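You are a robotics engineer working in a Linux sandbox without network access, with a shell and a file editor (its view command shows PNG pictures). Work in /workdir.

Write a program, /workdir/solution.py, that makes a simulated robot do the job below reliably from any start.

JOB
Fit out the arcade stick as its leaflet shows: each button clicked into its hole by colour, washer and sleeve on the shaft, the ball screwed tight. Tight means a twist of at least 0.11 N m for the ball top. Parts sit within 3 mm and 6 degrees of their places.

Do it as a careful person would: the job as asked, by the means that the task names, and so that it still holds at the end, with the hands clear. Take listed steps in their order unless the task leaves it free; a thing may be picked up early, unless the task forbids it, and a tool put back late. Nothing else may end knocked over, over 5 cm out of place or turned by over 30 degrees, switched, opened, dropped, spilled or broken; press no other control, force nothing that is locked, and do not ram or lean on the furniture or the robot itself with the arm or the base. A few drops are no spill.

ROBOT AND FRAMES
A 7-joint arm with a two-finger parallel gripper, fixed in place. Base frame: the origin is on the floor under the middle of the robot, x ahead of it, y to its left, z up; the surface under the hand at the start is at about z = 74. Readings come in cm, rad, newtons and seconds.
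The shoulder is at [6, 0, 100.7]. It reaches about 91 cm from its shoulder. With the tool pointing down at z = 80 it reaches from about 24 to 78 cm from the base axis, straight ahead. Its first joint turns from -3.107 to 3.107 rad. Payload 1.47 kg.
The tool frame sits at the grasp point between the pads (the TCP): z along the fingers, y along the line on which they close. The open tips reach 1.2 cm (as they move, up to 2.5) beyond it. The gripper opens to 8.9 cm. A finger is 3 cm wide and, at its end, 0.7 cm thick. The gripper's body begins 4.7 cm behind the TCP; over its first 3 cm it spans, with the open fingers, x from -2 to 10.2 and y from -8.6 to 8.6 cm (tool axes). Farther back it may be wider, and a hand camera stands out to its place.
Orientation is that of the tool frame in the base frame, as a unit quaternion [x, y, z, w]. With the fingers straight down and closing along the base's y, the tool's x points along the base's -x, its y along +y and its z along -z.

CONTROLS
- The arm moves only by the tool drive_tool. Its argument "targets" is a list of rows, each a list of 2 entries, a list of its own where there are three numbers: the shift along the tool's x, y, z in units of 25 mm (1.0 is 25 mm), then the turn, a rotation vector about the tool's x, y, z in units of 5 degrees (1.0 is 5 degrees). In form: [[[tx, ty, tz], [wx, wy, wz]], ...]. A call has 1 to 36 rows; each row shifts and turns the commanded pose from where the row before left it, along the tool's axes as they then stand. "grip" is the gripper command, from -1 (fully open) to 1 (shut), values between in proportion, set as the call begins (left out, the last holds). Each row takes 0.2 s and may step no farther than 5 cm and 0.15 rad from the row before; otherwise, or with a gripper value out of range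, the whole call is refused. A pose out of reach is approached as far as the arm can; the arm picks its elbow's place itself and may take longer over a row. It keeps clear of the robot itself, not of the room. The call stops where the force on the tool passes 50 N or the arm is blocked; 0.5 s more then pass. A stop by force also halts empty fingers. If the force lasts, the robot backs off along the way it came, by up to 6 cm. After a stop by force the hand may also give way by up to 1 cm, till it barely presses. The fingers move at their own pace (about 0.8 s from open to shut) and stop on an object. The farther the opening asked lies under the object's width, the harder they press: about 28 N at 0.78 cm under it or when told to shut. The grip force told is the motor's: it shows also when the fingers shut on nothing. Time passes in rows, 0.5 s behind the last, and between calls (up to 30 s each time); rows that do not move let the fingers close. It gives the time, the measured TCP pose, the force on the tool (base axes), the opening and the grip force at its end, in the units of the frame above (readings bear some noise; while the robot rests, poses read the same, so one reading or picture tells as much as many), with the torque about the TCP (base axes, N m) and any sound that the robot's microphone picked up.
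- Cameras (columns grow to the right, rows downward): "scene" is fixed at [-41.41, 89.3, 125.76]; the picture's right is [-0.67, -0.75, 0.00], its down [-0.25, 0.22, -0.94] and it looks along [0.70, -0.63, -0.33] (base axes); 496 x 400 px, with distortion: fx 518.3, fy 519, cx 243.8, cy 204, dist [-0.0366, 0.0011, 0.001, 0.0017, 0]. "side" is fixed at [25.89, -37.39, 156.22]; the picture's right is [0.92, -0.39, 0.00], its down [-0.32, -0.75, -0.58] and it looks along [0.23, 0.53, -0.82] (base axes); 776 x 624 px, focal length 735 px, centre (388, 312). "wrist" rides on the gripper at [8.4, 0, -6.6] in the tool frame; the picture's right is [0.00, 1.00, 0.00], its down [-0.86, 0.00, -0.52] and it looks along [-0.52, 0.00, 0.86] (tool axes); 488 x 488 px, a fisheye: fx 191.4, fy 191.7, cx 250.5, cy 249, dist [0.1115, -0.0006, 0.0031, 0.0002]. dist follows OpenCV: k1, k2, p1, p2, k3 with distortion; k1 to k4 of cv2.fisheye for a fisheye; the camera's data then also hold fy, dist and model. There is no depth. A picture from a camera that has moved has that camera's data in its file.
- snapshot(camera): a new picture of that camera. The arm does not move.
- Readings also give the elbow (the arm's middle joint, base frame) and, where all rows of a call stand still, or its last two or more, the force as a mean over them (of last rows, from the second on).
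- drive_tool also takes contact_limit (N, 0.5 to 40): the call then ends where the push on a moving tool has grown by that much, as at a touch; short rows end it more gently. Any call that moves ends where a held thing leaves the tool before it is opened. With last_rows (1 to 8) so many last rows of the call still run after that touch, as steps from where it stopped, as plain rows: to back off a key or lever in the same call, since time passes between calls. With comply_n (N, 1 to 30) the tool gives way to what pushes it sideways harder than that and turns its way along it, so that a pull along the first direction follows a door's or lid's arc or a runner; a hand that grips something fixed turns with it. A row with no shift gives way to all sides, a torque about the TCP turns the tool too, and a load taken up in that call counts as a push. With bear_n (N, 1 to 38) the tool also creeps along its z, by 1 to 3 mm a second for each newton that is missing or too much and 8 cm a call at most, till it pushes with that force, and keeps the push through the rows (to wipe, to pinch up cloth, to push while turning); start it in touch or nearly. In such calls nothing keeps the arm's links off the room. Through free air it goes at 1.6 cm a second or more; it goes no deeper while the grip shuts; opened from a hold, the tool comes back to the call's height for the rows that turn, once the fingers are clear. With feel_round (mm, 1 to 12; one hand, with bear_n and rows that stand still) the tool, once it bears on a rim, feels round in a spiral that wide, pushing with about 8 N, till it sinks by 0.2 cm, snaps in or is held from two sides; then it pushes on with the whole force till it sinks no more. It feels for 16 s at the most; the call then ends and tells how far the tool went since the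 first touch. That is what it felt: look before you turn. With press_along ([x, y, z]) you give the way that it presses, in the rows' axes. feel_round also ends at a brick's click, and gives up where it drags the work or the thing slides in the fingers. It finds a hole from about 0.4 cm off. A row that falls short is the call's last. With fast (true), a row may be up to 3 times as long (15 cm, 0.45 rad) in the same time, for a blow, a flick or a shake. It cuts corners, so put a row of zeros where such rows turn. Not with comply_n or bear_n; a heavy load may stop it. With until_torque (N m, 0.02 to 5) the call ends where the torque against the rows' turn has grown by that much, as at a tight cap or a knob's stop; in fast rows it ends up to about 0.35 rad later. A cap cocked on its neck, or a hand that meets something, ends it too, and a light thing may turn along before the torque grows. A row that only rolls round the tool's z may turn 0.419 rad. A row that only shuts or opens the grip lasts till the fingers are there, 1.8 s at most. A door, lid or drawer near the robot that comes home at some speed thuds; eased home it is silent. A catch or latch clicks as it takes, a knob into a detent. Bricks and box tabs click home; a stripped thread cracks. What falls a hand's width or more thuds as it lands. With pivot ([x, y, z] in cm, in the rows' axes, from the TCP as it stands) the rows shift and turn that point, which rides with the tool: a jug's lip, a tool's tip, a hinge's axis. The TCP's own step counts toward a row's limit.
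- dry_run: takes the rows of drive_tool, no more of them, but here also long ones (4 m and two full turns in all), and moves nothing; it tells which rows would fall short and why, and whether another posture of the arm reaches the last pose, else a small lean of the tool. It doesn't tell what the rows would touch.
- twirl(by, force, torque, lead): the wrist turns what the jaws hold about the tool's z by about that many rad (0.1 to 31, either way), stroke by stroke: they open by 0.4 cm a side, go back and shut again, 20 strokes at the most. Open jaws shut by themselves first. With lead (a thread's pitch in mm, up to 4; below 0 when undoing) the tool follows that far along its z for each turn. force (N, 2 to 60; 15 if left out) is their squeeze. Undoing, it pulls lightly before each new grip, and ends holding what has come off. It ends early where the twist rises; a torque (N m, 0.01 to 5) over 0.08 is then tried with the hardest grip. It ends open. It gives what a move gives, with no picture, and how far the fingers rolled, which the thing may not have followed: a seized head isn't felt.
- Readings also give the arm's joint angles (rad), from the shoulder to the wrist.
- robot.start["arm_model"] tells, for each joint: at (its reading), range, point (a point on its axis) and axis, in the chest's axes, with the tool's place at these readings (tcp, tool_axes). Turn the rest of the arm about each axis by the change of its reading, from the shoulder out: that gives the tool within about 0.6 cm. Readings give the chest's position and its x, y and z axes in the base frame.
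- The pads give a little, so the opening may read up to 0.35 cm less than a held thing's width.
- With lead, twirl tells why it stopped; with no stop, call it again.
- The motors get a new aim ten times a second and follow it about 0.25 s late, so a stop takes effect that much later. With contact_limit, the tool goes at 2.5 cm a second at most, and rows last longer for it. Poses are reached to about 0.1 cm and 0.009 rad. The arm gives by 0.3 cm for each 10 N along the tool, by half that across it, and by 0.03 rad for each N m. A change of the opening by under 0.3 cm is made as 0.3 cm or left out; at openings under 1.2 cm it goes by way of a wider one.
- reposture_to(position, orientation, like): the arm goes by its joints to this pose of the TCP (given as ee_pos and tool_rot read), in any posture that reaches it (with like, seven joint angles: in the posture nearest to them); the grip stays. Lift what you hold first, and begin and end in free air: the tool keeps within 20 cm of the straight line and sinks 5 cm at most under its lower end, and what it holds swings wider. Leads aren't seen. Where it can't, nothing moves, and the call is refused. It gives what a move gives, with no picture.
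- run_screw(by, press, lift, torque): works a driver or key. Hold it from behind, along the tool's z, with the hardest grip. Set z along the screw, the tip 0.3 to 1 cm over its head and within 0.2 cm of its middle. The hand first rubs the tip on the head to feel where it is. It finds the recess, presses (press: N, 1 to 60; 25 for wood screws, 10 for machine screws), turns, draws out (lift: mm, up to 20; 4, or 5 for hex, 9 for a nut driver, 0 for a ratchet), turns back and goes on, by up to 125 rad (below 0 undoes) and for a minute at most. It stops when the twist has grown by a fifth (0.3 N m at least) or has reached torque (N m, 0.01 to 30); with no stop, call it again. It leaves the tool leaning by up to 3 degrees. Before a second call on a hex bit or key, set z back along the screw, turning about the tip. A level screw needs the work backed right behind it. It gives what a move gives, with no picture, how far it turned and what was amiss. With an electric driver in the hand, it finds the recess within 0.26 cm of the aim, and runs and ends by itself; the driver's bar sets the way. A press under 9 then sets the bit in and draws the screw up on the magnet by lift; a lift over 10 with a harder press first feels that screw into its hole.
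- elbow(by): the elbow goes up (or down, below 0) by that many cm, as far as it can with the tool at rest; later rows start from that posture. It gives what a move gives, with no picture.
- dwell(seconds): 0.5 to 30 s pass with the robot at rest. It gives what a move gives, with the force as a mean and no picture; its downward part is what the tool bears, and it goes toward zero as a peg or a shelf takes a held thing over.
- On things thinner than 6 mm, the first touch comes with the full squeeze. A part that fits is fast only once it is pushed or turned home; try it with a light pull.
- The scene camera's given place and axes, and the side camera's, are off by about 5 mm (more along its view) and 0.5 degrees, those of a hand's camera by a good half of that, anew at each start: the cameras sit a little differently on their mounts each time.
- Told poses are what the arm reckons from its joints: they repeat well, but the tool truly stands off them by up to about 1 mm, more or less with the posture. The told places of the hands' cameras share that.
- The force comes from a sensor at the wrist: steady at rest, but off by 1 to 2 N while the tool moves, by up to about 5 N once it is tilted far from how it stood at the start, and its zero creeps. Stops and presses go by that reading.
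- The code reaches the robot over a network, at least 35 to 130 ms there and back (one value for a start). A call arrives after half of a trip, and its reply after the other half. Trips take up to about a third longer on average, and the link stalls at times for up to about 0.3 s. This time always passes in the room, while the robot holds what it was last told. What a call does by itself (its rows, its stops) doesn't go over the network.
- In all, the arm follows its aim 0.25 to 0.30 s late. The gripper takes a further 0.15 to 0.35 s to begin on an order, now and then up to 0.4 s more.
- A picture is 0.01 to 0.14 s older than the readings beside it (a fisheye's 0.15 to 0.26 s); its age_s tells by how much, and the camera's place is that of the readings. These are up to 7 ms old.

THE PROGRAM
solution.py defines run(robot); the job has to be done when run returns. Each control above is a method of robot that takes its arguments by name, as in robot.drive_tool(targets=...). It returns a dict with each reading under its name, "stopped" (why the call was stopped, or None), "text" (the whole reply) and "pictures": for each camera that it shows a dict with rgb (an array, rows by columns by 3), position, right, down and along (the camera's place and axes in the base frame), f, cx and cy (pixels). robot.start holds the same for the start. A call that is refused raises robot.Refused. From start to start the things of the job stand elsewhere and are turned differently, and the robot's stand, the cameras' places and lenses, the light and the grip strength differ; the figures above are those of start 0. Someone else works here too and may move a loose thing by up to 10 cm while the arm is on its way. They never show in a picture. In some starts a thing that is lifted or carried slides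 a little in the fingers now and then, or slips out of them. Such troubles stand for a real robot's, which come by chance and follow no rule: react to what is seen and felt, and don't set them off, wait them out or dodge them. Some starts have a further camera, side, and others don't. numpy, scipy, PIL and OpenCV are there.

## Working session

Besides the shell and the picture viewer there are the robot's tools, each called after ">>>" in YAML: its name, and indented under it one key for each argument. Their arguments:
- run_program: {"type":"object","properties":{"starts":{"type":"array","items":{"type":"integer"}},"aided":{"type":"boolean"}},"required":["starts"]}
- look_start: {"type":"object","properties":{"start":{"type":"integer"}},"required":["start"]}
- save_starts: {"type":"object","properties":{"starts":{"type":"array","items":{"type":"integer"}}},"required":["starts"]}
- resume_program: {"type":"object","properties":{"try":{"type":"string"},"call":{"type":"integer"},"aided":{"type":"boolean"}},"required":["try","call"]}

Start 0 reads:
time_s: 0.0
ee_pos: [31.31, 34.6, 107.43]
tool_rot: [-0.001, 1.0, 0.0, 0.0]
wrist_force: [0.0, 0.0, 0.0]
torque: [0.0, 0.0, 0.0]
opening: 8.88
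grip_force: 0.0
joint angles: [0.93, -0.171, 0.007, 1.916, 0.002, 1.396, -2.204]
elbow: [6.1, 0.21, 130.51]
chest position: [0.0, -0.02, 100.7]
chest axes: [[1.0, 0.0004, 0.0], [-0.0004, 1.0, 0.0], [0.0, 0.0, 1.0]]
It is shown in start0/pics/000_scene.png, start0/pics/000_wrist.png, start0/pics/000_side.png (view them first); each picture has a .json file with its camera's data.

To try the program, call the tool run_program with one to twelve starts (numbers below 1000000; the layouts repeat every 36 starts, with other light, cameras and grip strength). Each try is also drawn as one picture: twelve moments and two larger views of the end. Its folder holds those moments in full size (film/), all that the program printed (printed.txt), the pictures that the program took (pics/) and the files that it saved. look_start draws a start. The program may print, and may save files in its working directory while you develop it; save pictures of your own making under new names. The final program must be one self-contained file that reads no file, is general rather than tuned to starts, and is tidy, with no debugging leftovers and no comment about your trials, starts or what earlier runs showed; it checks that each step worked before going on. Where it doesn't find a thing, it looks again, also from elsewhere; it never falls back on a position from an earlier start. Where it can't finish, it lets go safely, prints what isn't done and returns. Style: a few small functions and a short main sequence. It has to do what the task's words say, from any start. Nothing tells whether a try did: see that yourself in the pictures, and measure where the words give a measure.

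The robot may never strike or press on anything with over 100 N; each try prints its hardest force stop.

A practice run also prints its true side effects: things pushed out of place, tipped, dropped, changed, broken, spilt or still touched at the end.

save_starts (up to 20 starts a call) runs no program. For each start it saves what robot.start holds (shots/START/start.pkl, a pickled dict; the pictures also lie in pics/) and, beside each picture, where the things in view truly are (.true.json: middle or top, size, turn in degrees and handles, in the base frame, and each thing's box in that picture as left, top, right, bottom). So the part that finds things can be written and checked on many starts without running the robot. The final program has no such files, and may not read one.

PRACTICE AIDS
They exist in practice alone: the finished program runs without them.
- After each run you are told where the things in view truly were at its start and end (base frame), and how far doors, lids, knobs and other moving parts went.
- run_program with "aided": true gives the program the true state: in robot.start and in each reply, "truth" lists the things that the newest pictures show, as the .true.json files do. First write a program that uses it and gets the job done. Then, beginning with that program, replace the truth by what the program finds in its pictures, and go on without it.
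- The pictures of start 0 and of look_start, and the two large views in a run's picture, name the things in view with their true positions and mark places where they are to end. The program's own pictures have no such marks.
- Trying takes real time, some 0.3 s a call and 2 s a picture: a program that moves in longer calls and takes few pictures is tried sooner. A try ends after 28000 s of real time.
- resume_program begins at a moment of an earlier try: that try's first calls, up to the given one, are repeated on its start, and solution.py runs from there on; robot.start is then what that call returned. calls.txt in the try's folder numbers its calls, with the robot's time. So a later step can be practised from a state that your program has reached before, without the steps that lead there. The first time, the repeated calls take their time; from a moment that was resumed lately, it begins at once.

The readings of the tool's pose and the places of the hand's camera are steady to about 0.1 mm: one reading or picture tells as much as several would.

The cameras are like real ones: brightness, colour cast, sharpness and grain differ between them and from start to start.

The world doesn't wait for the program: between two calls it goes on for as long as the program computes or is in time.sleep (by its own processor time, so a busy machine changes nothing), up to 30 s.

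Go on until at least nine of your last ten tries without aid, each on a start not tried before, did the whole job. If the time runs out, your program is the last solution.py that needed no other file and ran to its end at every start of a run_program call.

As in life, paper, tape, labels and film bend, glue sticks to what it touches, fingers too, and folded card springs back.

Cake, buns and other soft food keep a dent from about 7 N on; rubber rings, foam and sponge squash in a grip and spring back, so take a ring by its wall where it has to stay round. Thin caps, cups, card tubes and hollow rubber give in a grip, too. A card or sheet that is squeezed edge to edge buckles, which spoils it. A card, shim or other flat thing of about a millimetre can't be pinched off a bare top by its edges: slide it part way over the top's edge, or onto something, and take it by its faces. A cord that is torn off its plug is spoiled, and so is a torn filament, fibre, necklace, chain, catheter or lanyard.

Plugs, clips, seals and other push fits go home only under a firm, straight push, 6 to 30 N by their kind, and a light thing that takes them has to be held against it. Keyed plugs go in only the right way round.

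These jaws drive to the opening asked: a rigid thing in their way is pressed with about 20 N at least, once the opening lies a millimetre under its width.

```bash
cd /workdir; ls -laR . | head -50; cat start0/pics/*.json; nproc; free -g; python3 -c "import cv2, scipy, numpy; print(cv2.__version__, scipy.__version__, numpy.__version__)"; pip list 2>/dev/null
```

```text
.:
total 16
drwxr-xr-x  4 agent agent 4096 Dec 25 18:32 .
drwxr-xr-x 22 root  root  4096 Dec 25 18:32 ..
drwxr-xr-x  2 agent agent 4096 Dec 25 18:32 pics
drwxr-xr-x  3 agent agent 4096 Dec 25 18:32 start0

./pics:
total 8
drwxr-xr-x 2 agent agent 4096 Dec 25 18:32 .
drwxr-xr-x 4 agent agent 4096 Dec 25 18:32 ..

./start0:
total 12
drwxr-xr-x 3 agent agent 4096 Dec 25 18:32 .
drwxr-xr-x 4 agent agent 4096 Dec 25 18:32 ..
drwxr-xr-x 2 agent agent 4096 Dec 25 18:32 pics

./start0/pics:
total 1236
drwxr-xr-x 2 agent agent   4096 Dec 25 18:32 .
drwxr-xr-x 3 agent agent   4096 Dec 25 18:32 ..
-rw-r--r-- 1 agent agent    272 Jan  1  1970 000_scene.json
-rw-r--r-- 1 agent agent 302815 Jan  1  1970 000_scene.png
-rw-r--r-- 1 agent agent    196 Jan  1  1970 000_side.json
-rw-r--r-- 1 agent agent 654217 Jan  1  1970 000_side.png
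-rw-r--r-- 1 agent agent    270 Jan  1  1970 000_wrist.json
-rw-r--r-- 1 agent agent 286011 Jan  1  1970 000_wrist.png
{"position": [-41.41, 89.3, 125.76], "right": [-0.666, -0.7459, 0.0], "down": [-0.246, 0.2196, -0.9441], "along": [0.7042, -0.6288, -0.3298], "f": 518.3, "cx": 243.8, "cy": 204.0, "fy": 519.0, "dist": [-0.0366, 0.0011, 0.001, 0.0017, 0], "model": "radial", "age_s": 0.044}{"position": [25.89, -37.39, 156.22], "right": [0.9209, -0.3898, 0.0], "down": [-0.318, -0.7511, -0.5785], "along": [0.2255, 0.5327, -0.8157], "f": 734.7, "cx": 388.0, "cy": 312.0, "age_s": 0.048}{"position": [22.87, 34.63, 114.04], "right": [-0.0004, 1.0, 0.0008], "down": [0.8563, -0.0001, 0.5164], "along": [0.5164, 0.0009, -0.8563], "f": 191.4, "cx": 250.5, "cy": 249.0, "fy": 191.7, "dist": [0.1115, -0.0006, 0.0031, 0.0002], "model": "fisheye", "age_s": 0.182}2
               total        used        free      shared  buff/cache   available
Mem:               3           0           3           0           0           3
Swap:              0           0           0
4.12.0 1.16.1 2.3.5
```

View /workdir/start0/pics/000_scene.png

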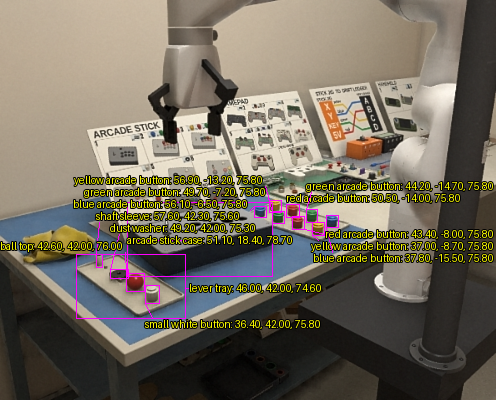

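View /workdir/start0/pics/000_wrist.png

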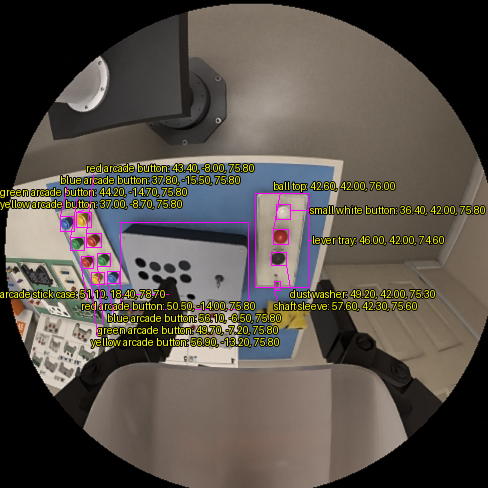

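View /workdir/start0/pics/000_side.png

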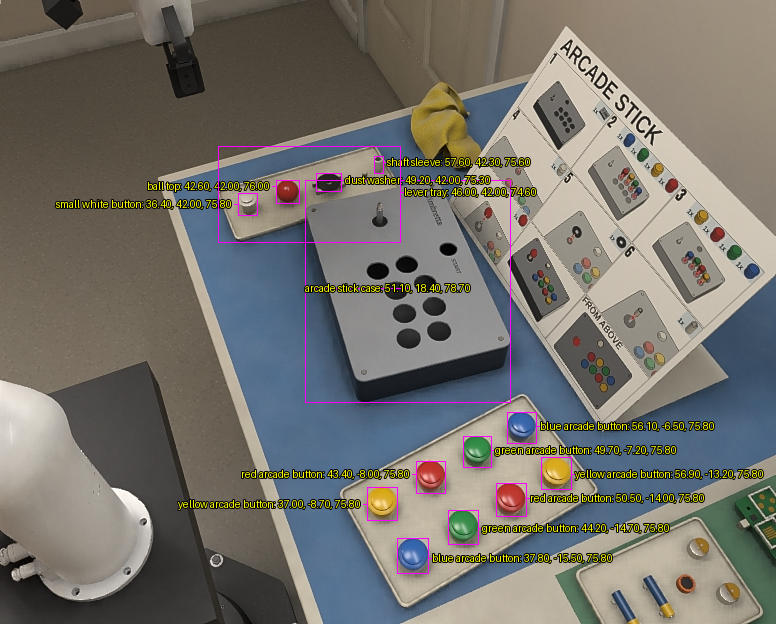

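>>> save_starts:
  starts: [0,1,2,3,4,5,6,7,8,9,10,11,12,13,14,15,16,17,18,19]

```text
shots/0: start.pkl, pics/000_scene.true.json, pics/000_wrist.true.json, pics/000_side.true.json
shots/1: start.pkl, pics/000_scene.true.json, pics/000_wrist.true.json, pics/000_side.true.json
shots/2: start.pkl, pics/000_scene.true.json, pics/000_wrist.true.json, pics/000_side.true.json
shots/3: start.pkl, pics/000_scene.true.json, pics/000_wrist.true.json, pics/000_side.true.json
shots/4: start.pkl, pics/000_scene.true.json, pics/000_wrist.true.json, pics/000_side.true.json
shots/5: start.pkl, pics/000_scene.true.json, pics/000_wrist.true.json, pics/000_side.true.json
shots/6: start.pkl, pics/000_scene.true.json, pics/000_wrist.true.json, pics/000_side.true.json
shots/7: start.pkl, pics/000_scene.true.json, pics/000_wrist.true.json, pics/000_side.true.json
shots/8: start.pkl, pics/000_scene.true.json, pics/000_wrist.true.json, pics/000_side.true.json
shots/9: start.pkl, pics/000_scene.true.json, pics/000_wrist.true.json, pics/000_side.true.json
shots/10: start.pkl, pics/000_scene.true.json, pics/000_wrist.true.json, pics/000_side.true.json
shots/11: start.pkl, pics/000_scene.true.json, pics/000_wrist.true.json, pics/000_side.true.json
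shots/12: start.pkl, pics/000_scene.true.json, pics/000_wrist.true.json, pics/000_side.true.json
shots/13: start.pkl, pics/000_scene.true.json, pics/000_wrist.true.json, pics/000_side.true.json
shots/14: start.pkl, pics/000_scene.true.json, pics/000_wrist.true.json, pics/000_side.true.json
shots/15: start.pkl, pics/000_scene.true.json, pics/000_wrist.true.json, pics/000_side.true.json
shots/16: start.pkl, pics/000_scene.true.json, pics/000_wrist.true.json, pics/000_side.true.json
shots/17: start.pkl, pics/000_scene.true.json, pics/000_wrist.true.json, pics/000_side.true.json
shots/18: start.pkl, pics/000_scene.true.json, pics/000_wrist.true.json, pics/000_side.true.json
shots/19: start.pkl, pics/000_scene.true.json, pics/000_wrist.true.json, pics/000_side.true.json
```

>>> save_starts:
  starts: [20,21,22,23,24,25,26,27,28,29,30,31,32,33,34,35]

```text
shots/20: start.pkl, pics/000_scene.true.json, pics/000_wrist.true.json, pics/000_side.true.json
shots/21: start.pkl, pics/000_scene.true.json, pics/000_wrist.true.json, pics/000_side.true.json
shots/22: start.pkl, pics/000_scene.true.json, pics/000_wrist.true.json, pics/000_side.true.json
shots/23: start.pkl, pics/000_scene.true.json, pics/000_wrist.true.json, pics/000_side.true.json
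shots/24: start.pkl, pics/000_scene.true.json, pics/000_wrist.true.json, pics/000_side.true.json
shots/25: start.pkl, pics/000_scene.true.json, pics/000_wrist.true.json, pics/000_side.true.json
shots/26: start.pkl, pics/000_scene.true.json, pics/000_wrist.true.json, pics/000_side.true.json
shots/27: start.pkl, pics/000_scene.true.json, pics/000_wrist.true.json, pics/000_side.true.json
shots/28: start.pkl, pics/000_scene.true.json, pics/000_wrist.true.json, pics/000_side.true.json
shots/29: start.pkl, pics/000_scene.true.json, pics/000_wrist.true.json, pics/000_side.true.json
shots/30: start.pkl, pics/000_scene.true.json, pics/000_wrist.true.json, pics/000_side.true.json
shots/31: start.pkl, pics/000_scene.true.json, pics/000_wrist.true.json, pics/000_side.true.json
shots/32: start.pkl, pics/000_scene.true.json, pics/000_wrist.true.json, pics/000_side.true.json
shots/33: start.pkl, pics/000_scene.true.json, pics/000_wrist.true.json, pics/000_side.true.json
shots/34: start.pkl, pics/000_scene.true.json, pics/000_wrist.true.json, pics/000_side.true.json
shots/35: start.pkl, pics/000_scene.true.json, pics/000_wrist.true.json, pics/000_side.true.json
```

```bash
cd /workdir; ls shots/0 shots/0/pics; cat shots/0/pics/000_side.true.json; echo; python3 -c "
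import pickle
s=pickle.load(open('shots/0/start.pkl','rb'))
for k,v in s.items():
    if k=='pictures':
        for c,p in v.items(): print(c,{a:(b if a!='rgb' else b.shape) for a,b in p.items()})
    else: print(k,v)
"
```

```text
shots/0:
pics
start.pkl

shots/0/pics:
000_scene.json
000_scene.png
000_scene.true.json
000_side.json
000_side.png
000_side.true.json
000_wrist.json
000_wrist.png
000_wrist.true.json
{"time_s": 0.0, "things": [{"name": "arcade stick case", "centre": [51.1, 18.4, 78.7], "size": [30.0, 20.0, 9.4], "yaw": -97.0, "tilt": 0, "foot_top_z": [74.0, 83.4], "box": [305, 180, 510, 402]}, {"name": "dust washer", "centre": [49.2, 42.0, 75.3], "size": [3.8, 3.6, 0.2], "yaw": -90.0, "tilt": 0, "foot_top_z": [75.2, 75.4], "box": [316, 173, 341, 191]}, {"name": "shaft sleeve", "centre": [57.6, 42.3, 75.6], "size": [1.4, 1.4, 2.4], "yaw": -102.0, "tilt": 0, "foot_top_z": [74.4, 76.8], "box": [374, 156, 383, 173]}, {"name": "red arcade button", "centre": [50.5, -14.0, 75.8], "size": [3.3, 3.3, 2.9], "yaw": -83.0, "tilt": 0, "foot_top_z": [74.4, 77.3], "box": [496, 483, 526, 516]}, {"name": "yellow arcade button", "centre": [37.0, -8.7, 75.8], "size": [3.3, 3.3, 2.9], "yaw": -83.0, "tilt": 0, "foot_top_z": [74.4, 77.3], "box": [367, 487, 397, 520]}, {"name": "green arcade button", "centre": [44.2, -14.7, 75.8], "size": [3.3, 3.3, 2.9], "yaw": -83.0, "tilt": 0, "foot_top_z": [74.4, 77.3], "box": [448, 510, 478, 544]}, {"name": "blue arcade button", "centre": [56.1, -6.5, 75.8], "size": [3.3, 3.3, 2.9], "yaw": -83.0, "tilt": 0, "foot_top_z": [74.4, 77.3], "box": [507, 412, 536, 443]}, {"name": "blue arcade button", "centre": [37.8, -15.5, 75.8], "size": [3.3, 3.3, 2.9], "yaw": -83.0, "tilt": 0, "foot_top_z": [74.4, 77.3], "box": [397, 538, 428, 573]}, {"name": "green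 arcade button", "centre": [49.7, -7.2, 75.8], "size": [3.3, 3.3, 2.9], "yaw": -83.0, "tilt": 0, "foot_top_z": [74.4, 77.3], "box": [463, 436, 491, 467]}, {"name": "red arcade button", "centre": [43.4, -8.0, 75.8], "size": [3.3, 3.3, 2.9], "yaw": -83.0, "tilt": 0, "foot_top_z": [74.4, 77.3], "box": [416, 461, 445, 493]}, {"name": "yellow arcade button", "centre": [56.9, -13.2, 75.8], "size": [3.3, 3.3, 2.9], "yaw": -83.0, "tilt": 0, "foot_top_z": [74.4, 77.3], "box": [541, 457, 571, 489]}, {"name": "small white button", "centre": [36.4, 42.0, 75.8], "size": [2.7, 2.7, 2.9], "yaw": -90.0, "tilt": 0, "foot_top_z": [74.4, 77.3], "box": [238, 193, 257, 215]}, {"name": "ball top", "centre": [42.6, 42.0, 76.0], "size": [3.5, 3.5, 3.2], "yaw": -90.0, "tilt": 0, "foot_top_z": [74.4, 77.6], "box": [276, 180, 299, 203]}, {"name": "lever tray", "centre": [46.0, 42.0, 74.6], "size": [11.0, 26.4, 1.2], "yaw": -90.0, "tilt": 0, "foot_top_z": [74.0, 75.2], "box": [218, 146, 400, 242]}]}
stopped None
text time_s: 0.0
ee_pos: [31.31, 34.6, 107.43]
tool_rot: [-0.001, 1.0, 0.0, 0.0]
wrist_force: [0.0, 0.0, 0.0]
torque: [0.0, 0.0, 0.0]
opening: 8.88
grip_force: 0.0
joint angles: [0.93, -0.171, 0.007, 1.916, 0.002, 1.396, -2.204]
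elbow: [6.1, 0.21, 130.51]
chest position: [0.0, -0.02, 100.7]
chest axes: [[1.0, 0.0004, 0.0], [-0.0004, 1.0, 0.0], [0.0, 0.0, 1.0]]
time_s 0.0
ee_pos [31.31, 34.6, 107.43]
tool_rot [-0.001, 1.0, 0.0, 0.0]
wrist_force [0.0, 0.0, 0.0]
torque [0.0, 0.0, 0.0]
opening 8.88
grip_force 0.0
joint angles [0.93, -0.171, 0.007, 1.916, 0.002, 1.396, -2.204]
elbow [6.1, 0.21, 130.51]
chest position [0.0, -0.02, 100.7]
chest axes [[1.0, 0.0004, 0.0], [-0.0004, 1.0, 0.0], [0.0, 0.0, 1.0]]
scene {'position': array([-41.41,  89.3 , 125.76]), 'right': array([-0.666 , -0.7459,  0.    ]), 'down': array([-0.246 ,  0.2196, -0.9441]), 'along': array([ 0.7042, -0.6288, -0.3298]), 'f': 518.3, 'cx': 243.8, 'cy': 204.0, 'fy': 519.0, 'dist': array([-0.0366,  0.0011,  0.001 ,  0.0017,  0.    ]), 'model': 'radial', 'age_s': 0.044, 'rgb': (400, 496, 3)}
wrist {'position': array([ 22.87,  34.63, 114.04]), 'right': array([-4.e-04,  1.e+00,  8.e-04]), 'down': array([ 8.563e-01, -1.000e-04,  5.164e-01]), 'along': array([ 0.5164,  0.0009, -0.8563]), 'f': 191.4, 'cx': 250.5, 'cy': 249.0, 'fy': 191.7, 'dist': array([ 0.1115, -0.0006,  0.0031,  0.0002]), 'model': 'fisheye', 'age_s': 0.182, 'rgb': (488, 488, 3)}
side {'position': array([ 25.89, -37.39, 156.22]), 'right': array([ 0.9209, -0.3898,  0.    ]), 'down': array([-0.318 , -0.7511, -0.5785]), 'along': array([ 0.2255,  0.5327, -0.8157]), 'f': 734.7, 'cx': 388.0, 'cy': 312.0, 'age_s': 0.048, 'rgb': (624, 776, 3)}
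arm_model {'at': [0.93078, -0.17052, 0.0075, 1.9169, 0.00105, 1.39539, -2.20435], 'range': [[-3.05433, 3.05433], [-2.02458, 2.05949], [-3.05433, 3.05433], [-0.05236, 3.15905], [-3.05433, 3.05433], [-1.65806, 3.10669], [-3.05433, 3.05433]], 'point': [[6.0, 0.0, 0.0], [6.0, 0.0, 0.0], [3.03, -3.99, 28.88], [6.09, 0.19, 29.77], [26.83, 28.48, 31.41], [26.83, 28.48, 31.41], [31.32, 34.6, 21.71]], 'axis': [[0.0, 0.0, 1.0], [-0.8021, 0.5972, 0.0], [-0.1013, -0.1361, 0.9855], [-0.8065, 0.5912, -0.0013], [0.5823, 0.794, -0.1747], [-0.8064, 0.5914, -0.0002], [0.0, -0.0004, -1.0]], 'slides': [False, False, False, False, False, False, False], 'tcp': [31.32, 34.6, 6.73], 'tool_axes': [[-1.0, -0.0008, 0.0], [-0.0008, 1.0, -0.0004], [0.0, -0.0004, -1.0]]}
```

```bash
cd /workdir; mkdir -p tmp; cat > tmp/sum.py <<'E'
import pickle, json, numpy as np, glob, cv2
for i in range(36):
    s=pickle.load(open(f'shots/{i}/start.pkl','rb'))
    T={}
    for f in glob.glob(f'shots/{i}/pics/*.true.json'):
        for t in json.load(open(f))['things']:
            T[(t['name'],tuple(t['centre']))]=t
    print(i, {c:p['rgb'].shape[:2] for c,p in s['pictures'].items()}, s['ee_pos'], s['tool_rot'], s['chest position'], 'f',s['pictures']['wrist']['f'])
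    for k,t in sorted(T.items()):
        if 'arcade button' in k[0]: continue
        print('     ',t['name'],t['centre'],t['size'],t['yaw'],t['foot_top_z'])
    print('      ',[(k[0].split()[0],k[1][:2]) for k in sorted(T) if 'arcade button' in k[0]])
E
python3 tmp/sum.py
```

```text
0 {'scene': (400, 496), 'wrist': (488, 488), 'side': (624, 776)} [31.31, 34.6, 107.43] [-0.001, 1.0, 0.0, 0.0] [0.0, -0.02, 100.7] f 191.4
      arcade stick case [51.1, 18.4, 78.7] [30.0, 20.0, 9.4] -97.0 [74.0, 83.4]
      ball top [42.6, 42.0, 76.0] [3.5, 3.5, 3.2] -90.0 [74.4, 77.6]
      dust washer [49.2, 42.0, 75.3] [3.8, 3.6, 0.2] -90.0 [75.2, 75.4]
      lever tray [46.0, 42.0, 74.6] [11.0, 26.4, 1.2] -90.0 [74.0, 75.2]
      shaft sleeve [57.6, 42.3, 75.6] [1.4, 1.4, 2.4] -102.0 [74.4, 76.8]
      small white button [36.4, 42.0, 75.8] [2.7, 2.7, 2.9] -90.0 [74.4, 77.3]
       [('blue', (37.8, -15.5)), ('blue', (56.1, -6.5)), ('green', (44.2, -14.7)), ('green', (49.7, -7.2)), ('red', (43.4, -8.0)), ('red', (50.5, -14.0)), ('yellow', (37.0, -8.7)), ('yellow', (56.9, -13.2))]
1 {'scene': (400, 496), 'wrist': (488, 488), 'side': (624, 776)} [40.0, 35.38, 104.22] [0.0, 1.0, 0.0, 0.001] [-0.01, -0.02, 100.7] f 191.4
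      arcade stick case [48.5, 8.8, 78.7] [30.0, 20.0, 9.4] 93.0 [74.0, 83.4]
      ball top [42.6, 32.0, 76.0] [3.5, 3.5, 3.2] -90.0 [74.4, 77.6]
      dust washer [49.2, 32.0, 75.3] [3.8, 3.6, 0.2] -90.0 [75.2, 75.4]Traceback (most recent call last):
  File "/workdir/tmp/sum.py", line 11, in <module>
    print('     ',t['name'],t['centre'],t['size'],t['yaw'],t['foot_top_z'])
                                        ~^^^^^^^^
KeyError: 'size'
```

View /workdir/shots/0/pics/000_side.png

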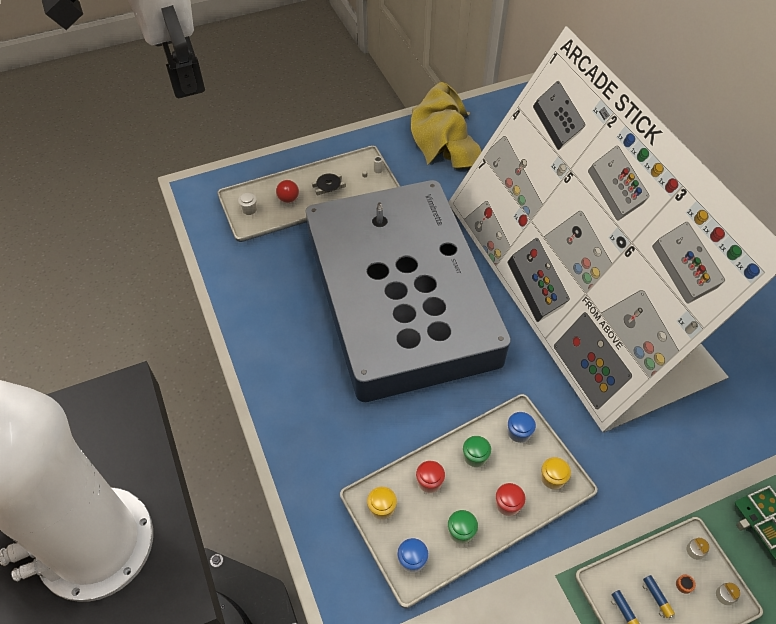

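```bash
cd /workdir; cat > tmp/sum.py <<'E'
import pickle, json, numpy as np, glob, cv2
for i in range(36):
    s=pickle.load(open(f'shots/{i}/start.pkl','rb'))
    T={}
    for f in glob.glob(f'shots/{i}/pics/*.true.json'):
        for t in json.load(open(f))['things']:
            T[(t['name'],tuple(t.get('centre',t.get('top',[0,0,0]))))]=t
    print(i, list(s['pictures']), s['ee_pos'], s['chest position'][2], 'f',s['pictures']['wrist']['f'])
    o=[]
    for k,t in sorted(T.items()):
        if 'arcade button' in k[0]: continue
        if 'size' not in t: print('   ???',t); continue
        o.append(f"{t['name'].split()[-1]} {t['centre']} {t['yaw'] if t['name'].split()[-1] in('case','tray') else ''}")
    print('   ',' '.join(o))
    B=np.array([k[1] for k in sorted(T) if 'arcade button' in k[0]])
    print('      ',len(B),B.mean(0).round(1),B.min(0),B.max(0),sorted(set(k[0].split()[0] for k in sorted(T) if 'arcade button' in k[0])))
E
python3 tmp/sum.py
```

```text
0 ['scene', 'wrist', 'side'] [31.31, 34.6, 107.43] 100.7 f 191.4
    case [51.1, 18.4, 78.7] -97.0 top [42.6, 42.0, 76.0]  washer [49.2, 42.0, 75.3]  tray [46.0, 42.0, 74.6] -90.0 sleeve [57.6, 42.3, 75.6]  button [36.4, 42.0, 75.8] 
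       8 [ 47.  -11.   75.8] [ 37.  -15.5  75.8] [56.9 -6.5 75.8] ['blue', 'green', 'red', 'yellow']
1 ['scene', 'wrist', 'side'] [40.0, 35.38, 104.22] 100.7 f 191.4
   ??? {'name': 'duster', 'centre': [70.5, 35.8, 76.1], 'corners': [[65.4, 30.6, 74.1], [74.0, 26.9, 74.1], [77.3, 39.4, 74.1], [68.7, 43.5, 74.7]], 'top_z': 80.2, 'own_corners': [[67.3, 32.1, 74.1], [74.0, 26.9, 74.1], [65.4, 30.6, 74.1], [77.3, 39.4, 74.1]], 'lies_open': 0.18, 'box': [-14, 250, 61, 305]}
    case [48.5, 8.8, 78.7] 93.0 top [42.6, 32.0, 76.0]  washer [49.2, 32.0, 75.3]  tray [46.0, 32.0, 74.6] -90.0 sleeve [57.3, 34.3, 75.6]  button [36.4, 32.0, 75.8] 
       8 [ 46.8 -20.3  75.8] [ 37.1 -23.9  75.8] [ 56.5 -16.6  75.8] ['blue', 'green', 'red', 'yellow']
2 ['scene', 'wrist', 'side'] [24.79, 28.85, 107.01] 100.7 f 191.4
    case [48.4, 14.7, 78.7] -91.0 top [42.6, 37.0, 76.0]  washer [49.2, 37.0, 75.3]  tray [46.0, 37.0, 74.6] -90.0 sleeve [53.3, 38.1, 75.6]  button [36.4, 37.0, 75.8] 
       8 [ 46.  -14.   75.8] [ 36.4 -17.4  75.8] [ 55.6 -10.6  75.8] ['blue', 'green', 'red', 'yellow']
3 ['scene', 'wrist', 'side'] [21.33, 38.15, 108.94] 100.7 f 191.4
    case [46.4, 23.7, 78.7] -91.0 top [37.6, 47.0, 76.0]  washer [44.2, 47.0, 75.3]  tray [41.0, 47.0, 74.6] -90.0 sleeve [50.2, 47.0, 75.6]  button [31.4, 47.0, 75.8] 
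       8 [41.1 -4.6 75.8] [31.3 -8.4 75.8] [50.8 -0.7 75.8] ['blue', 'green', 'red', 'yellow']
4 ['scene', 'wrist', 'side'] [7.35, 41.25, 101.76] 100.7 f 191.4
    case [24.9, 50.1, 78.7] -52.0 top [4.0, 63.4, 76.0]  washer [8.6, 68.0, 75.3]  tray [6.4, 65.8, 74.6] -45.0 sleeve [10.8, 80.7, 74.6]  button [-0.4, 59.0, 75.8] 
       8 [44.6 29.2 75.8] [35.9 19.7 75.8] [53.3 38.8 75.8] ['blue', 'green', 'red', 'yellow']
5 ['scene', 'wrist', 'side'] [48.17, 9.66, 100.12] 100.71 f 191.4
    case [50.3, 13.4, 78.7] -87.0 top [42.6, 37.0, 76.0]  tray [46.3, -13.5, 74.5] -98.0 washer [49.2, 37.0, 75.3]  leaflet [79.3, 6.3, 87.3]  tray [46.0, 37.0, 74.6] -90.0 sleeve [54.7, 44.6, 75.2]  button [36.4, 37.0, 75.8] 
       8 [ 46.3 -13.5  75.8] [ 36.3 -18.2  75.8] [56.3 -8.7 75.8] ['blue', 'green', 'red', 'yellow']
6 ['scene', 'wrist', 'side'] [-4.43, 52.09, 107.38] 100.68 f 191.4
    case [26.4, 51.2, 78.7] -33.0 top [4.0, 63.4, 76.0]  washer [8.6, 68.0, 75.3]  tray [6.4, 65.8, 74.6] -45.0 sleeve [8.5, 79.8, 75.2]  button [-0.4, 59.0, 75.8] 
       8 [44.4 30.8 75.8] [34.8 22.  75.8] [53.9 39.6 75.8] ['blue', 'green', 'red', 'yellow']
7 ['scene', 'wrist', 'side'] [48.68, -9.95, 104.65] 100.7 f 191.4
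    case [52.0, 24.5, 78.7] -92.0 top [42.6, 47.0, 76.0]  cell [56.3, -24.4, 74.9]  cell [60.3, -24.4, 74.9]  tray [46.9, -5.2, 74.5] -89.0 washer [49.2, 47.0, 75.3]  sleeve [56.4, 48.5, 75.6]  button [36.4, 47.0, 75.8] 
       8 [47.  -5.1 75.8] [37.3 -8.7 75.8] [56.6 -1.6 75.8] ['blue', 'green', 'red', 'yellow']
8 ['scene', 'wrist', 'side'] [44.85, -11.15, 101.97] 100.69 f 191.4
    case [45.7, 21.9, 78.7] -89.0 top [37.6, 47.0, 76.0]  cell [51.3, -24.4, 74.9]  cell [55.3, -24.4, 74.9]  tray [41.0, -5.9, 74.5] -90.0 washer [44.2, 47.0, 75.3]  sleeve [51.0, 54.1, 75.2]  button [31.4, 47.0, 75.8] 
       8 [41.  -5.8 75.8] [31.4 -9.3 75.8] [50.6 -2.4 75.8] ['blue', 'green', 'red', 'yellow']
9 ['scene', 'wrist', 'side'] [39.1, 1.87, 104.69] 100.69 f 191.4
    case [43.8, 10.9, 78.7] -86.0 top [37.6, 37.0, 76.0]  tray [40.4, -15.4, 74.5] -86.0 washer [44.2, 37.0, 75.3]  leaflet [69.4, -3.5, 87.3]  sleeve [52.5, 36.8, 75.6]  button [31.4, 37.0, 75.8] 
       8 [ 40.4 -15.4  75.8] [ 30.6 -19.5  75.8] [ 50.3 -11.4  75.8] ['blue', 'green', 'red', 'yellow']
10 ['scene', 'wrist', 'side'] [41.51, 26.85, 103.56] 100.69 f 191.4
    case [36.3, 44.7, 78.7] -46.0 top [11.0, 56.3, 76.0]  cell [71.2, 15.5, 74.9]  tray [51.9, 22.4, 74.5] -46.0 washer [15.7, 61.0, 75.3]  leaflet [62.5, 51.5, 87.3]  sleeve [17.0, 65.6, 75.6]  button [6.6, 51.9, 75.8] 
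       8 [51.9 22.3 75.8] [42.6 13.2 75.8] [61.1 31.5 75.8] ['blue', 'green', 'red', 'yellow']
11 ['scene', 'wrist', 'side'] [22.45, 28.2, 108.8] 100.7 f 191.4
    case [51.3, 22.2, 78.7] -86.0 top [42.6, 47.0, 76.0]  washer [49.2, 47.0, 75.3]  sleeve [55.9, 42.6, 75.6]  button [36.4, 47.0, 75.8] 
       8 [46.  -4.  75.8] [36.4 -7.4 75.8] [55.6 -0.6 75.8] ['blue', 'green', 'red', 'yellow']
12 ['scene', 'wrist', 'side'] [-4.53, 44.33, 107.03] 100.71 f 191.4
    case [24.9, 51.1, 78.7] -43.0 top [4.0, 63.4, 76.0]  washer [8.6, 68.0, 75.3]  tray [6.4, 65.8, 74.6] -45.0 sleeve [11.0, 72.0, 75.6]  button [-0.4, 59.0, 75.8] 
       8 [44.  30.6 75.8] [34.9 21.4 75.8] [53.2 39.9 75.8] ['blue', 'green', 'red', 'yellow']
13 ['scene', 'wrist', 'side'] [14.9, 45.8, 105.85] 100.7 f 191.4
    case [33.7, 52.1, 78.7] -52.0 top [11.0, 63.4, 76.0]  washer [15.7, 68.0, 75.3]  tray [13.4, 65.8, 74.6] -45.0 sleeve [19.5, 76.2, 75.6]  button [6.6, 59.0, 75.8] 
       8 [50.1 28.3 75.8] [40.8 19.2 75.8] [59.3 37.5 75.8] ['blue', 'green', 'red', 'yellow']
14 ['scene', 'wrist', 'side'] [49.32, 3.85, 104.32] 100.71 f 191.4
    case [48.5, 22.9, 78.7] -87.0 top [42.6, 47.0, 76.0]  cell [56.3, -24.4, 74.9]  tray [47.3, -4.1, 74.5] -91.0 washer [49.2, 47.0, 75.3]  leaflet [78.5, 18.5, 87.3]  sleeve [53.3, 44.1, 75.6]  button [36.4, 47.0, 75.8] 
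       8 [47.2 -4.1 75.8] [37.6 -7.6 75.8] [56.9 -0.6 75.8] ['blue', 'green', 'red', 'yellow']
15 ['scene', 'wrist', 'side'] [26.94, 29.15, 106.28] 100.7 f 191.4
    case [32.2, 55.5, 78.7] -41.0 top [7.5, 66.9, 76.0]  tray [46.5, 32.9, 74.5] -49.0 washer [12.2, 71.6, 75.3]  sleeve [20.0, 74.2, 75.6]  button [3.1, 62.5, 75.8] 
       8 [46.6 32.9 75.8] [37.1 24.  75.8] [56.  41.8 75.8] ['blue', 'green', 'red', 'yellow']
16 ['scene', 'wrist', 'side'] [41.0, -30.19, 107.53] 100.7 f 191.4
    case [51.5, 11.3, 78.7] -86.0 top [42.6, 37.0, 76.0]  cell [56.3, -34.4, 74.9]  cell [60.3, -34.4, 74.9]  tray [48.3, -14.6, 74.5] -86.0 washer [49.2, 37.0, 75.3]  sleeve [53.5, 40.1, 75.6]  button [36.4, 37.0, 75.8] 
       8 [ 48.2 -14.6  75.8] [ 38.4 -18.7  75.8] [ 58.1 -10.6  75.8] ['blue', 'green', 'red', 'yellow']
17 ['scene', 'wrist', 'side'] [5.18, 36.2, 107.37] 100.69 f 191.4
    case [26.4, 59.4, 78.7] -48.0 top [4.0, 70.4, 76.0]  washer [8.6, 75.1, 75.3]  sleeve [14.4, 74.6, 75.6]  button [-0.4, 66.0, 75.8] 
       8 [45.4 36.7 75.8] [36.5 27.3 75.8] [54.4 46.1 75.8] ['blue', 'green', 'red', 'yellow']
18 ['scene', 'wrist', 'side'] [8.81, 42.42, 102.2] 100.71 f 191.4
    case [33.9, 58.5, 78.7] -50.0 top [11.0, 70.4, 76.0]  washer [15.7, 75.1, 75.3]  tray [13.4, 72.8, 74.6] -45.0 sleeve [24.5, 78.3, 75.6]  button [6.6, 66.0, 75.8] 
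       8 [51.4 37.3 75.8] [42.4 27.9 75.8] [60.3 46.7 75.8] ['blue', 'green', 'red', 'yellow']
19 ['scene', 'wrist', 'side'] [45.58, 7.96, 104.43] 100.7 f 191.4
    case [50.8, 11.7, 78.7] -83.0 top [38.5, 36.9, 76.0]  tray [45.4, -14.3, 74.5] -93.0 washer [45.1, 37.7, 75.3]  leaflet [76.3, 1.8, 87.3]  tray [41.9, 37.3, 74.6] -83.0 sleeve [53.3, 39.7, 75.6]  button [32.4, 36.1, 75.8] 
       8 [ 45.4 -14.2  75.8] [ 35.7 -18.1  75.8] [ 55.1 -10.4  75.8] ['blue', 'green', 'red', 'yellow']
20 ['scene', 'wrist', 'side'] [45.64, 21.17, 106.96] 100.68 f 191.4
    case [48.0, 16.9, 78.7] -99.0 top [42.6, 42.0, 76.0]  washer [49.2, 42.0, 75.3]  leaflet [76.6, 13.2, 87.3]  tray [46.0, 42.0, 74.6] -90.0 sleeve [53.8, 49.3, 74.6]  button [36.4, 42.0, 75.8] 
       8 [ 46.2 -10.9  75.8] [ 36.4 -15.   75.8] [56.  -6.8 75.8] ['blue', 'green', 'red', 'yellow']
21 ['scene', 'wrist', 'side'] [44.21, 13.84, 101.39] 100.69 f 191.4
    case [23.7, 58.1, 78.7] -48.0 top [0.4, 66.9, 76.0]  cell [60.6, 26.1, 74.9]  cell [63.4, 28.9, 74.9]  tray [41.1, 34.3, 74.5] -42.0 washer [5.1, 71.6, 75.3]  sleeve [10.9, 71.8, 75.6]  button [-4.0, 62.5, 75.8] 
       8 [41.1 34.3 75.8] [32.1 24.9 75.8] [50.  43.8 75.8] ['blue', 'green', 'red', 'yellow']
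22 ['scene', 'wrist', 'side'] [38.52, 36.97, 106.04] 100.7 f 191.4
    case [49.4, 28.4, 78.7] 97.0 top [42.6, 52.0, 76.0]  washer [49.2, 52.0, 75.3]  tray [46.0, 52.0, 74.6] -90.0 sleeve [56.1, 56.2, 75.6]  button [36.4, 52.0, 75.8] 
       8 [46.7  0.  75.8] [36.9 -3.9 75.8] [56.5  3.9 75.8] ['blue', 'green', 'red', 'yellow']
23 ['scene', 'wrist', 'side'] [39.16, 2.16, 106.3] 100.72 f 191.4
    case [43.8, 17.9, 78.7] -103.0 top [37.6, 42.0, 76.0]  tray [41.5, -10.4, 74.5] -83.0 washer [44.2, 42.0, 75.3]  leaflet [71.0, 9.5, 87.3]  sleeve [48.1, 46.1, 75.6]  button [31.4, 42.0, 75.8] 
       8 [ 41.5 -10.4  75.8] [ 31.5 -15.   75.8] [51.4 -5.9 75.8] ['blue', 'green', 'red', 'yellow']
24 ['scene', 'wrist', 'side'] [42.5, 15.43, 103.54] 100.71 f 191.4
    case [29.7, 54.3, 78.7] -44.0 top [7.5, 66.9, 76.0]  cell [67.7, 26.1, 74.9]  cell [70.5, 28.9, 74.9]  tray [46.1, 32.2, 74.5] -49.0 washer [12.2, 71.6, 75.3]  sleeve [16.1, 79.7, 75.6]  button [3.1, 62.5, 75.8] 
       8 [46.1 32.2 75.8] [36.6 23.3 75.8] [55.6 41.1 75.8] ['blue', 'green', 'red', 'yellow']
25 ['scene', 'wrist', 'side'] [40.51, -9.31, 102.97] 100.69 f 191.4
    case [50.0, 14.6, 78.7] -91.0 top [42.6, 37.0, 76.0]  cell [56.3, -34.4, 74.9]  cell [60.3, -34.4, 74.9]  tray [46.3, -15.3, 74.5] -93.0 washer [49.2, 37.0, 75.3]  sleeve [55.5, 33.1, 75.6]  button [36.4, 37.0, 75.8] 
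       8 [ 46.3 -15.3  75.8] [ 36.5 -19.3  75.8] [ 56.1 -11.3  75.8] ['blue', 'green', 'red', 'yellow']
26 ['scene', 'wrist', 'side'] [46.67, 21.02, 110.59] 100.71 f 191.4
    case [49.6, 14.5, 78.7] -90.0 top [42.6, 37.0, 76.0]  washer [49.2, 37.0, 75.3]  leaflet [79.0, 6.9, 87.3]  tray [46.0, 37.0, 74.6] -90.0 sleeve [56.6, 40.8, 75.6]  button [36.4, 37.0, 75.8] 
       8 [ 46.2 -16.2  75.8] [ 36.5 -20.   75.8] [ 56.  -12.3  75.8] ['blue', 'green', 'red', 'yellow']
27 ['scene', 'wrist', 'side'] [44.95, 9.1, 109.53] 100.69 f 191.4
    case [55.9, 28.3, 78.7] -98.0 top [47.6, 52.0, 76.0]  tray [53.2, -0.7, 74.5] -92.0 washer [54.2, 52.0, 75.3]  sleeve [63.1, 54.5, 75.6]  button [41.4, 52.0, 75.8] 
       8 [53.2 -0.7 75.8] [43.5 -4.4 75.8] [63.   3.1 75.8] ['blue', 'green', 'red', 'yellow']
28 ['scene', 'wrist', 'side'] [29.18, 34.67, 101.85] 100.7 f 191.4
    case [37.5, 57.4, 78.7] -46.0 top [14.6, 66.9, 76.0]  tray [52.2, 34.0, 74.5] -51.0 washer [19.2, 71.6, 75.3]  sleeve [25.7, 74.7, 75.6]  button [10.2, 62.5, 75.8] 
       8 [52.2 34.  75.8] [42.7 25.3 75.8] [61.8 42.7 75.8] ['blue', 'green', 'red', 'yellow']
29 ['scene', 'wrist', 'side'] [3.4, 40.82, 108.44] 100.71 f 191.4
    case [30.8, 54.8, 78.7] -35.0 top [7.5, 66.9, 76.0]  washer [12.2, 71.6, 75.3]  sleeve [11.7, 76.7, 75.6]  button [3.1, 62.5, 75.8] 
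       8 [46.5 32.9 75.8] [37.2 23.8 75.8] [55.7 42.1 75.8] ['blue', 'green', 'red', 'yellow']
30 ['scene', 'wrist', 'side'] [30.32, 29.54, 103.01] 100.7 f 191.4
    case [35.8, 47.8, 78.7] -41.0 top [14.6, 59.8, 76.0]  tray [54.1, 25.1, 74.5] -41.0 washer [19.2, 64.5, 75.3]  sleeve [27.9, 67.5, 75.6]  button [10.2, 55.4, 75.8] 
       8 [54.1 25.1 75.8] [45.3 15.6 75.8] [63.  34.6 75.8] ['blue', 'green', 'red', 'yellow']
31 ['scene', 'wrist', 'side'] [0.02, 36.5, 105.61] 100.71 f 191.4
    case [24.1, 56.9, 78.7] -40.0 top [0.4, 66.9, 76.0]  washer [5.1, 71.6, 75.3]  sleeve [9.3, 75.8, 75.6]  button [-4.0, 62.5, 75.8] 
       8 [41.5 32.8 75.8] [32.8 23.2 75.8] [50.2 42.4 75.8] ['blue', 'green', 'red', 'yellow']
32 ['scene', 'wrist', 'side'] [14.31, 33.51, 105.58] 100.72 f 191.4
    case [30.1, 54.6, 78.7] -35.0 top [7.5, 66.9, 76.0]  washer [12.2, 71.6, 75.3]  sleeve [13.4, 78.8, 75.6]  button [3.1, 62.5, 75.8] 
       8 [47.2 32.  75.8] [38.4 22.5 75.8] [56.1 41.5 75.8] ['blue', 'green', 'red', 'yellow']
33 ['scene', 'wrist', 'side'] [21.47, 44.11, 103.65] 100.68 f 191.4
    case [27.4, 60.6, 78.7] -49.0 top [4.0, 70.4, 76.0]  tray [41.6, 37.5, 74.5] -51.0 washer [8.6, 75.1, 75.3]  tray [6.4, 72.8, 74.6] -45.0 sleeve [15.3, 80.8, 75.6]  button [-0.4, 66.0, 75.8] 
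       8 [41.6 37.6 75.8] [32.  28.9 75.8] [51.3 46.2 75.8] ['blue', 'green', 'red', 'yellow']
34 ['scene', 'wrist', 'side'] [-5.19, 42.16, 109.48] 100.71 f 191.4
    case [29.0, 56.4, 78.7] -43.0 top [7.5, 66.9, 76.0]  washer [12.2, 71.6, 75.3]  sleeve [15.9, 79.0, 75.6]  button [3.1, 62.5, 75.8] 
       8 [48.9 31.9 75.8] [40.3 22.2 75.8] [57.5 41.6 75.8] ['blue', 'green', 'red', 'yellow']
35 ['scene', 'wrist', 'side'] [46.39, 25.33, 101.03] 100.71 f 191.4
    case [24.1, 57.0, 78.7] -46.0 top [0.4, 66.9, 76.0]  cell [60.6, 26.1, 74.9]  cell [63.4, 28.9, 74.9]  tray [39.7, 32.4, 74.5] -42.0 washer [5.1, 71.6, 75.3]  sleeve [14.4, 74.7, 75.6]  button [-4.0, 62.5, 75.8] 
       8 [39.7 32.4 75.8] [30.8 23.  75.8] [48.6 41.8 75.8] ['blue', 'green', 'red', 'yellow']
```

```bash
cd /workdir; cat > tmp/mont.py <<'E'
import cv2, numpy as np, sys
def mont(files, cols, w, out, labels=None):
    ims=[]
    for i,f in enumerate(files):
        im=cv2.imread(f) if isinstance(f,str) else f
        h=int(im.shape[0]*w/im.shape[1]); im=cv2.resize(im,(w,h),interpolation=cv2.INTER_AREA if w<im.shape[1] else cv2.INTER_CUBIC)
        cv2.putText(im,str(labels[i] if labels else i),(5,20),0,0.6,(0,255,255),2)
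        ims.append(im)
    H=max(i.shape[0] for i in ims)
    ims=[cv2.copyMakeBorder(i,0,H-i.shape[0],0,0,0) for i in ims]
    while len(ims)%cols: ims.append(np.zeros_like(ims[0]))
    cv2.imwrite(out,np.vstack([np.hstack(ims[i:i+cols]) for i in range(0,len(ims),cols)]))
if __name__=='__main__':
    for k in range(4):
        r=list(range(9*k,9*k+9))
        mont([f'shots/{i}/pics/000_side.png' for i in r],3,660,f'tmp/side{k}.png',r)
    r=list(range(12))
    mont([f'shots/{i}/pics/000_wrist.png' for i in r],4,488,f'tmp/wr.png',r)
    mont([f'shots/{i}/pics/000_scene.png' for i in r],4,488,f'tmp/sc.png',r)
E
python3 tmp/mont.py
```

```text
(no output)
```

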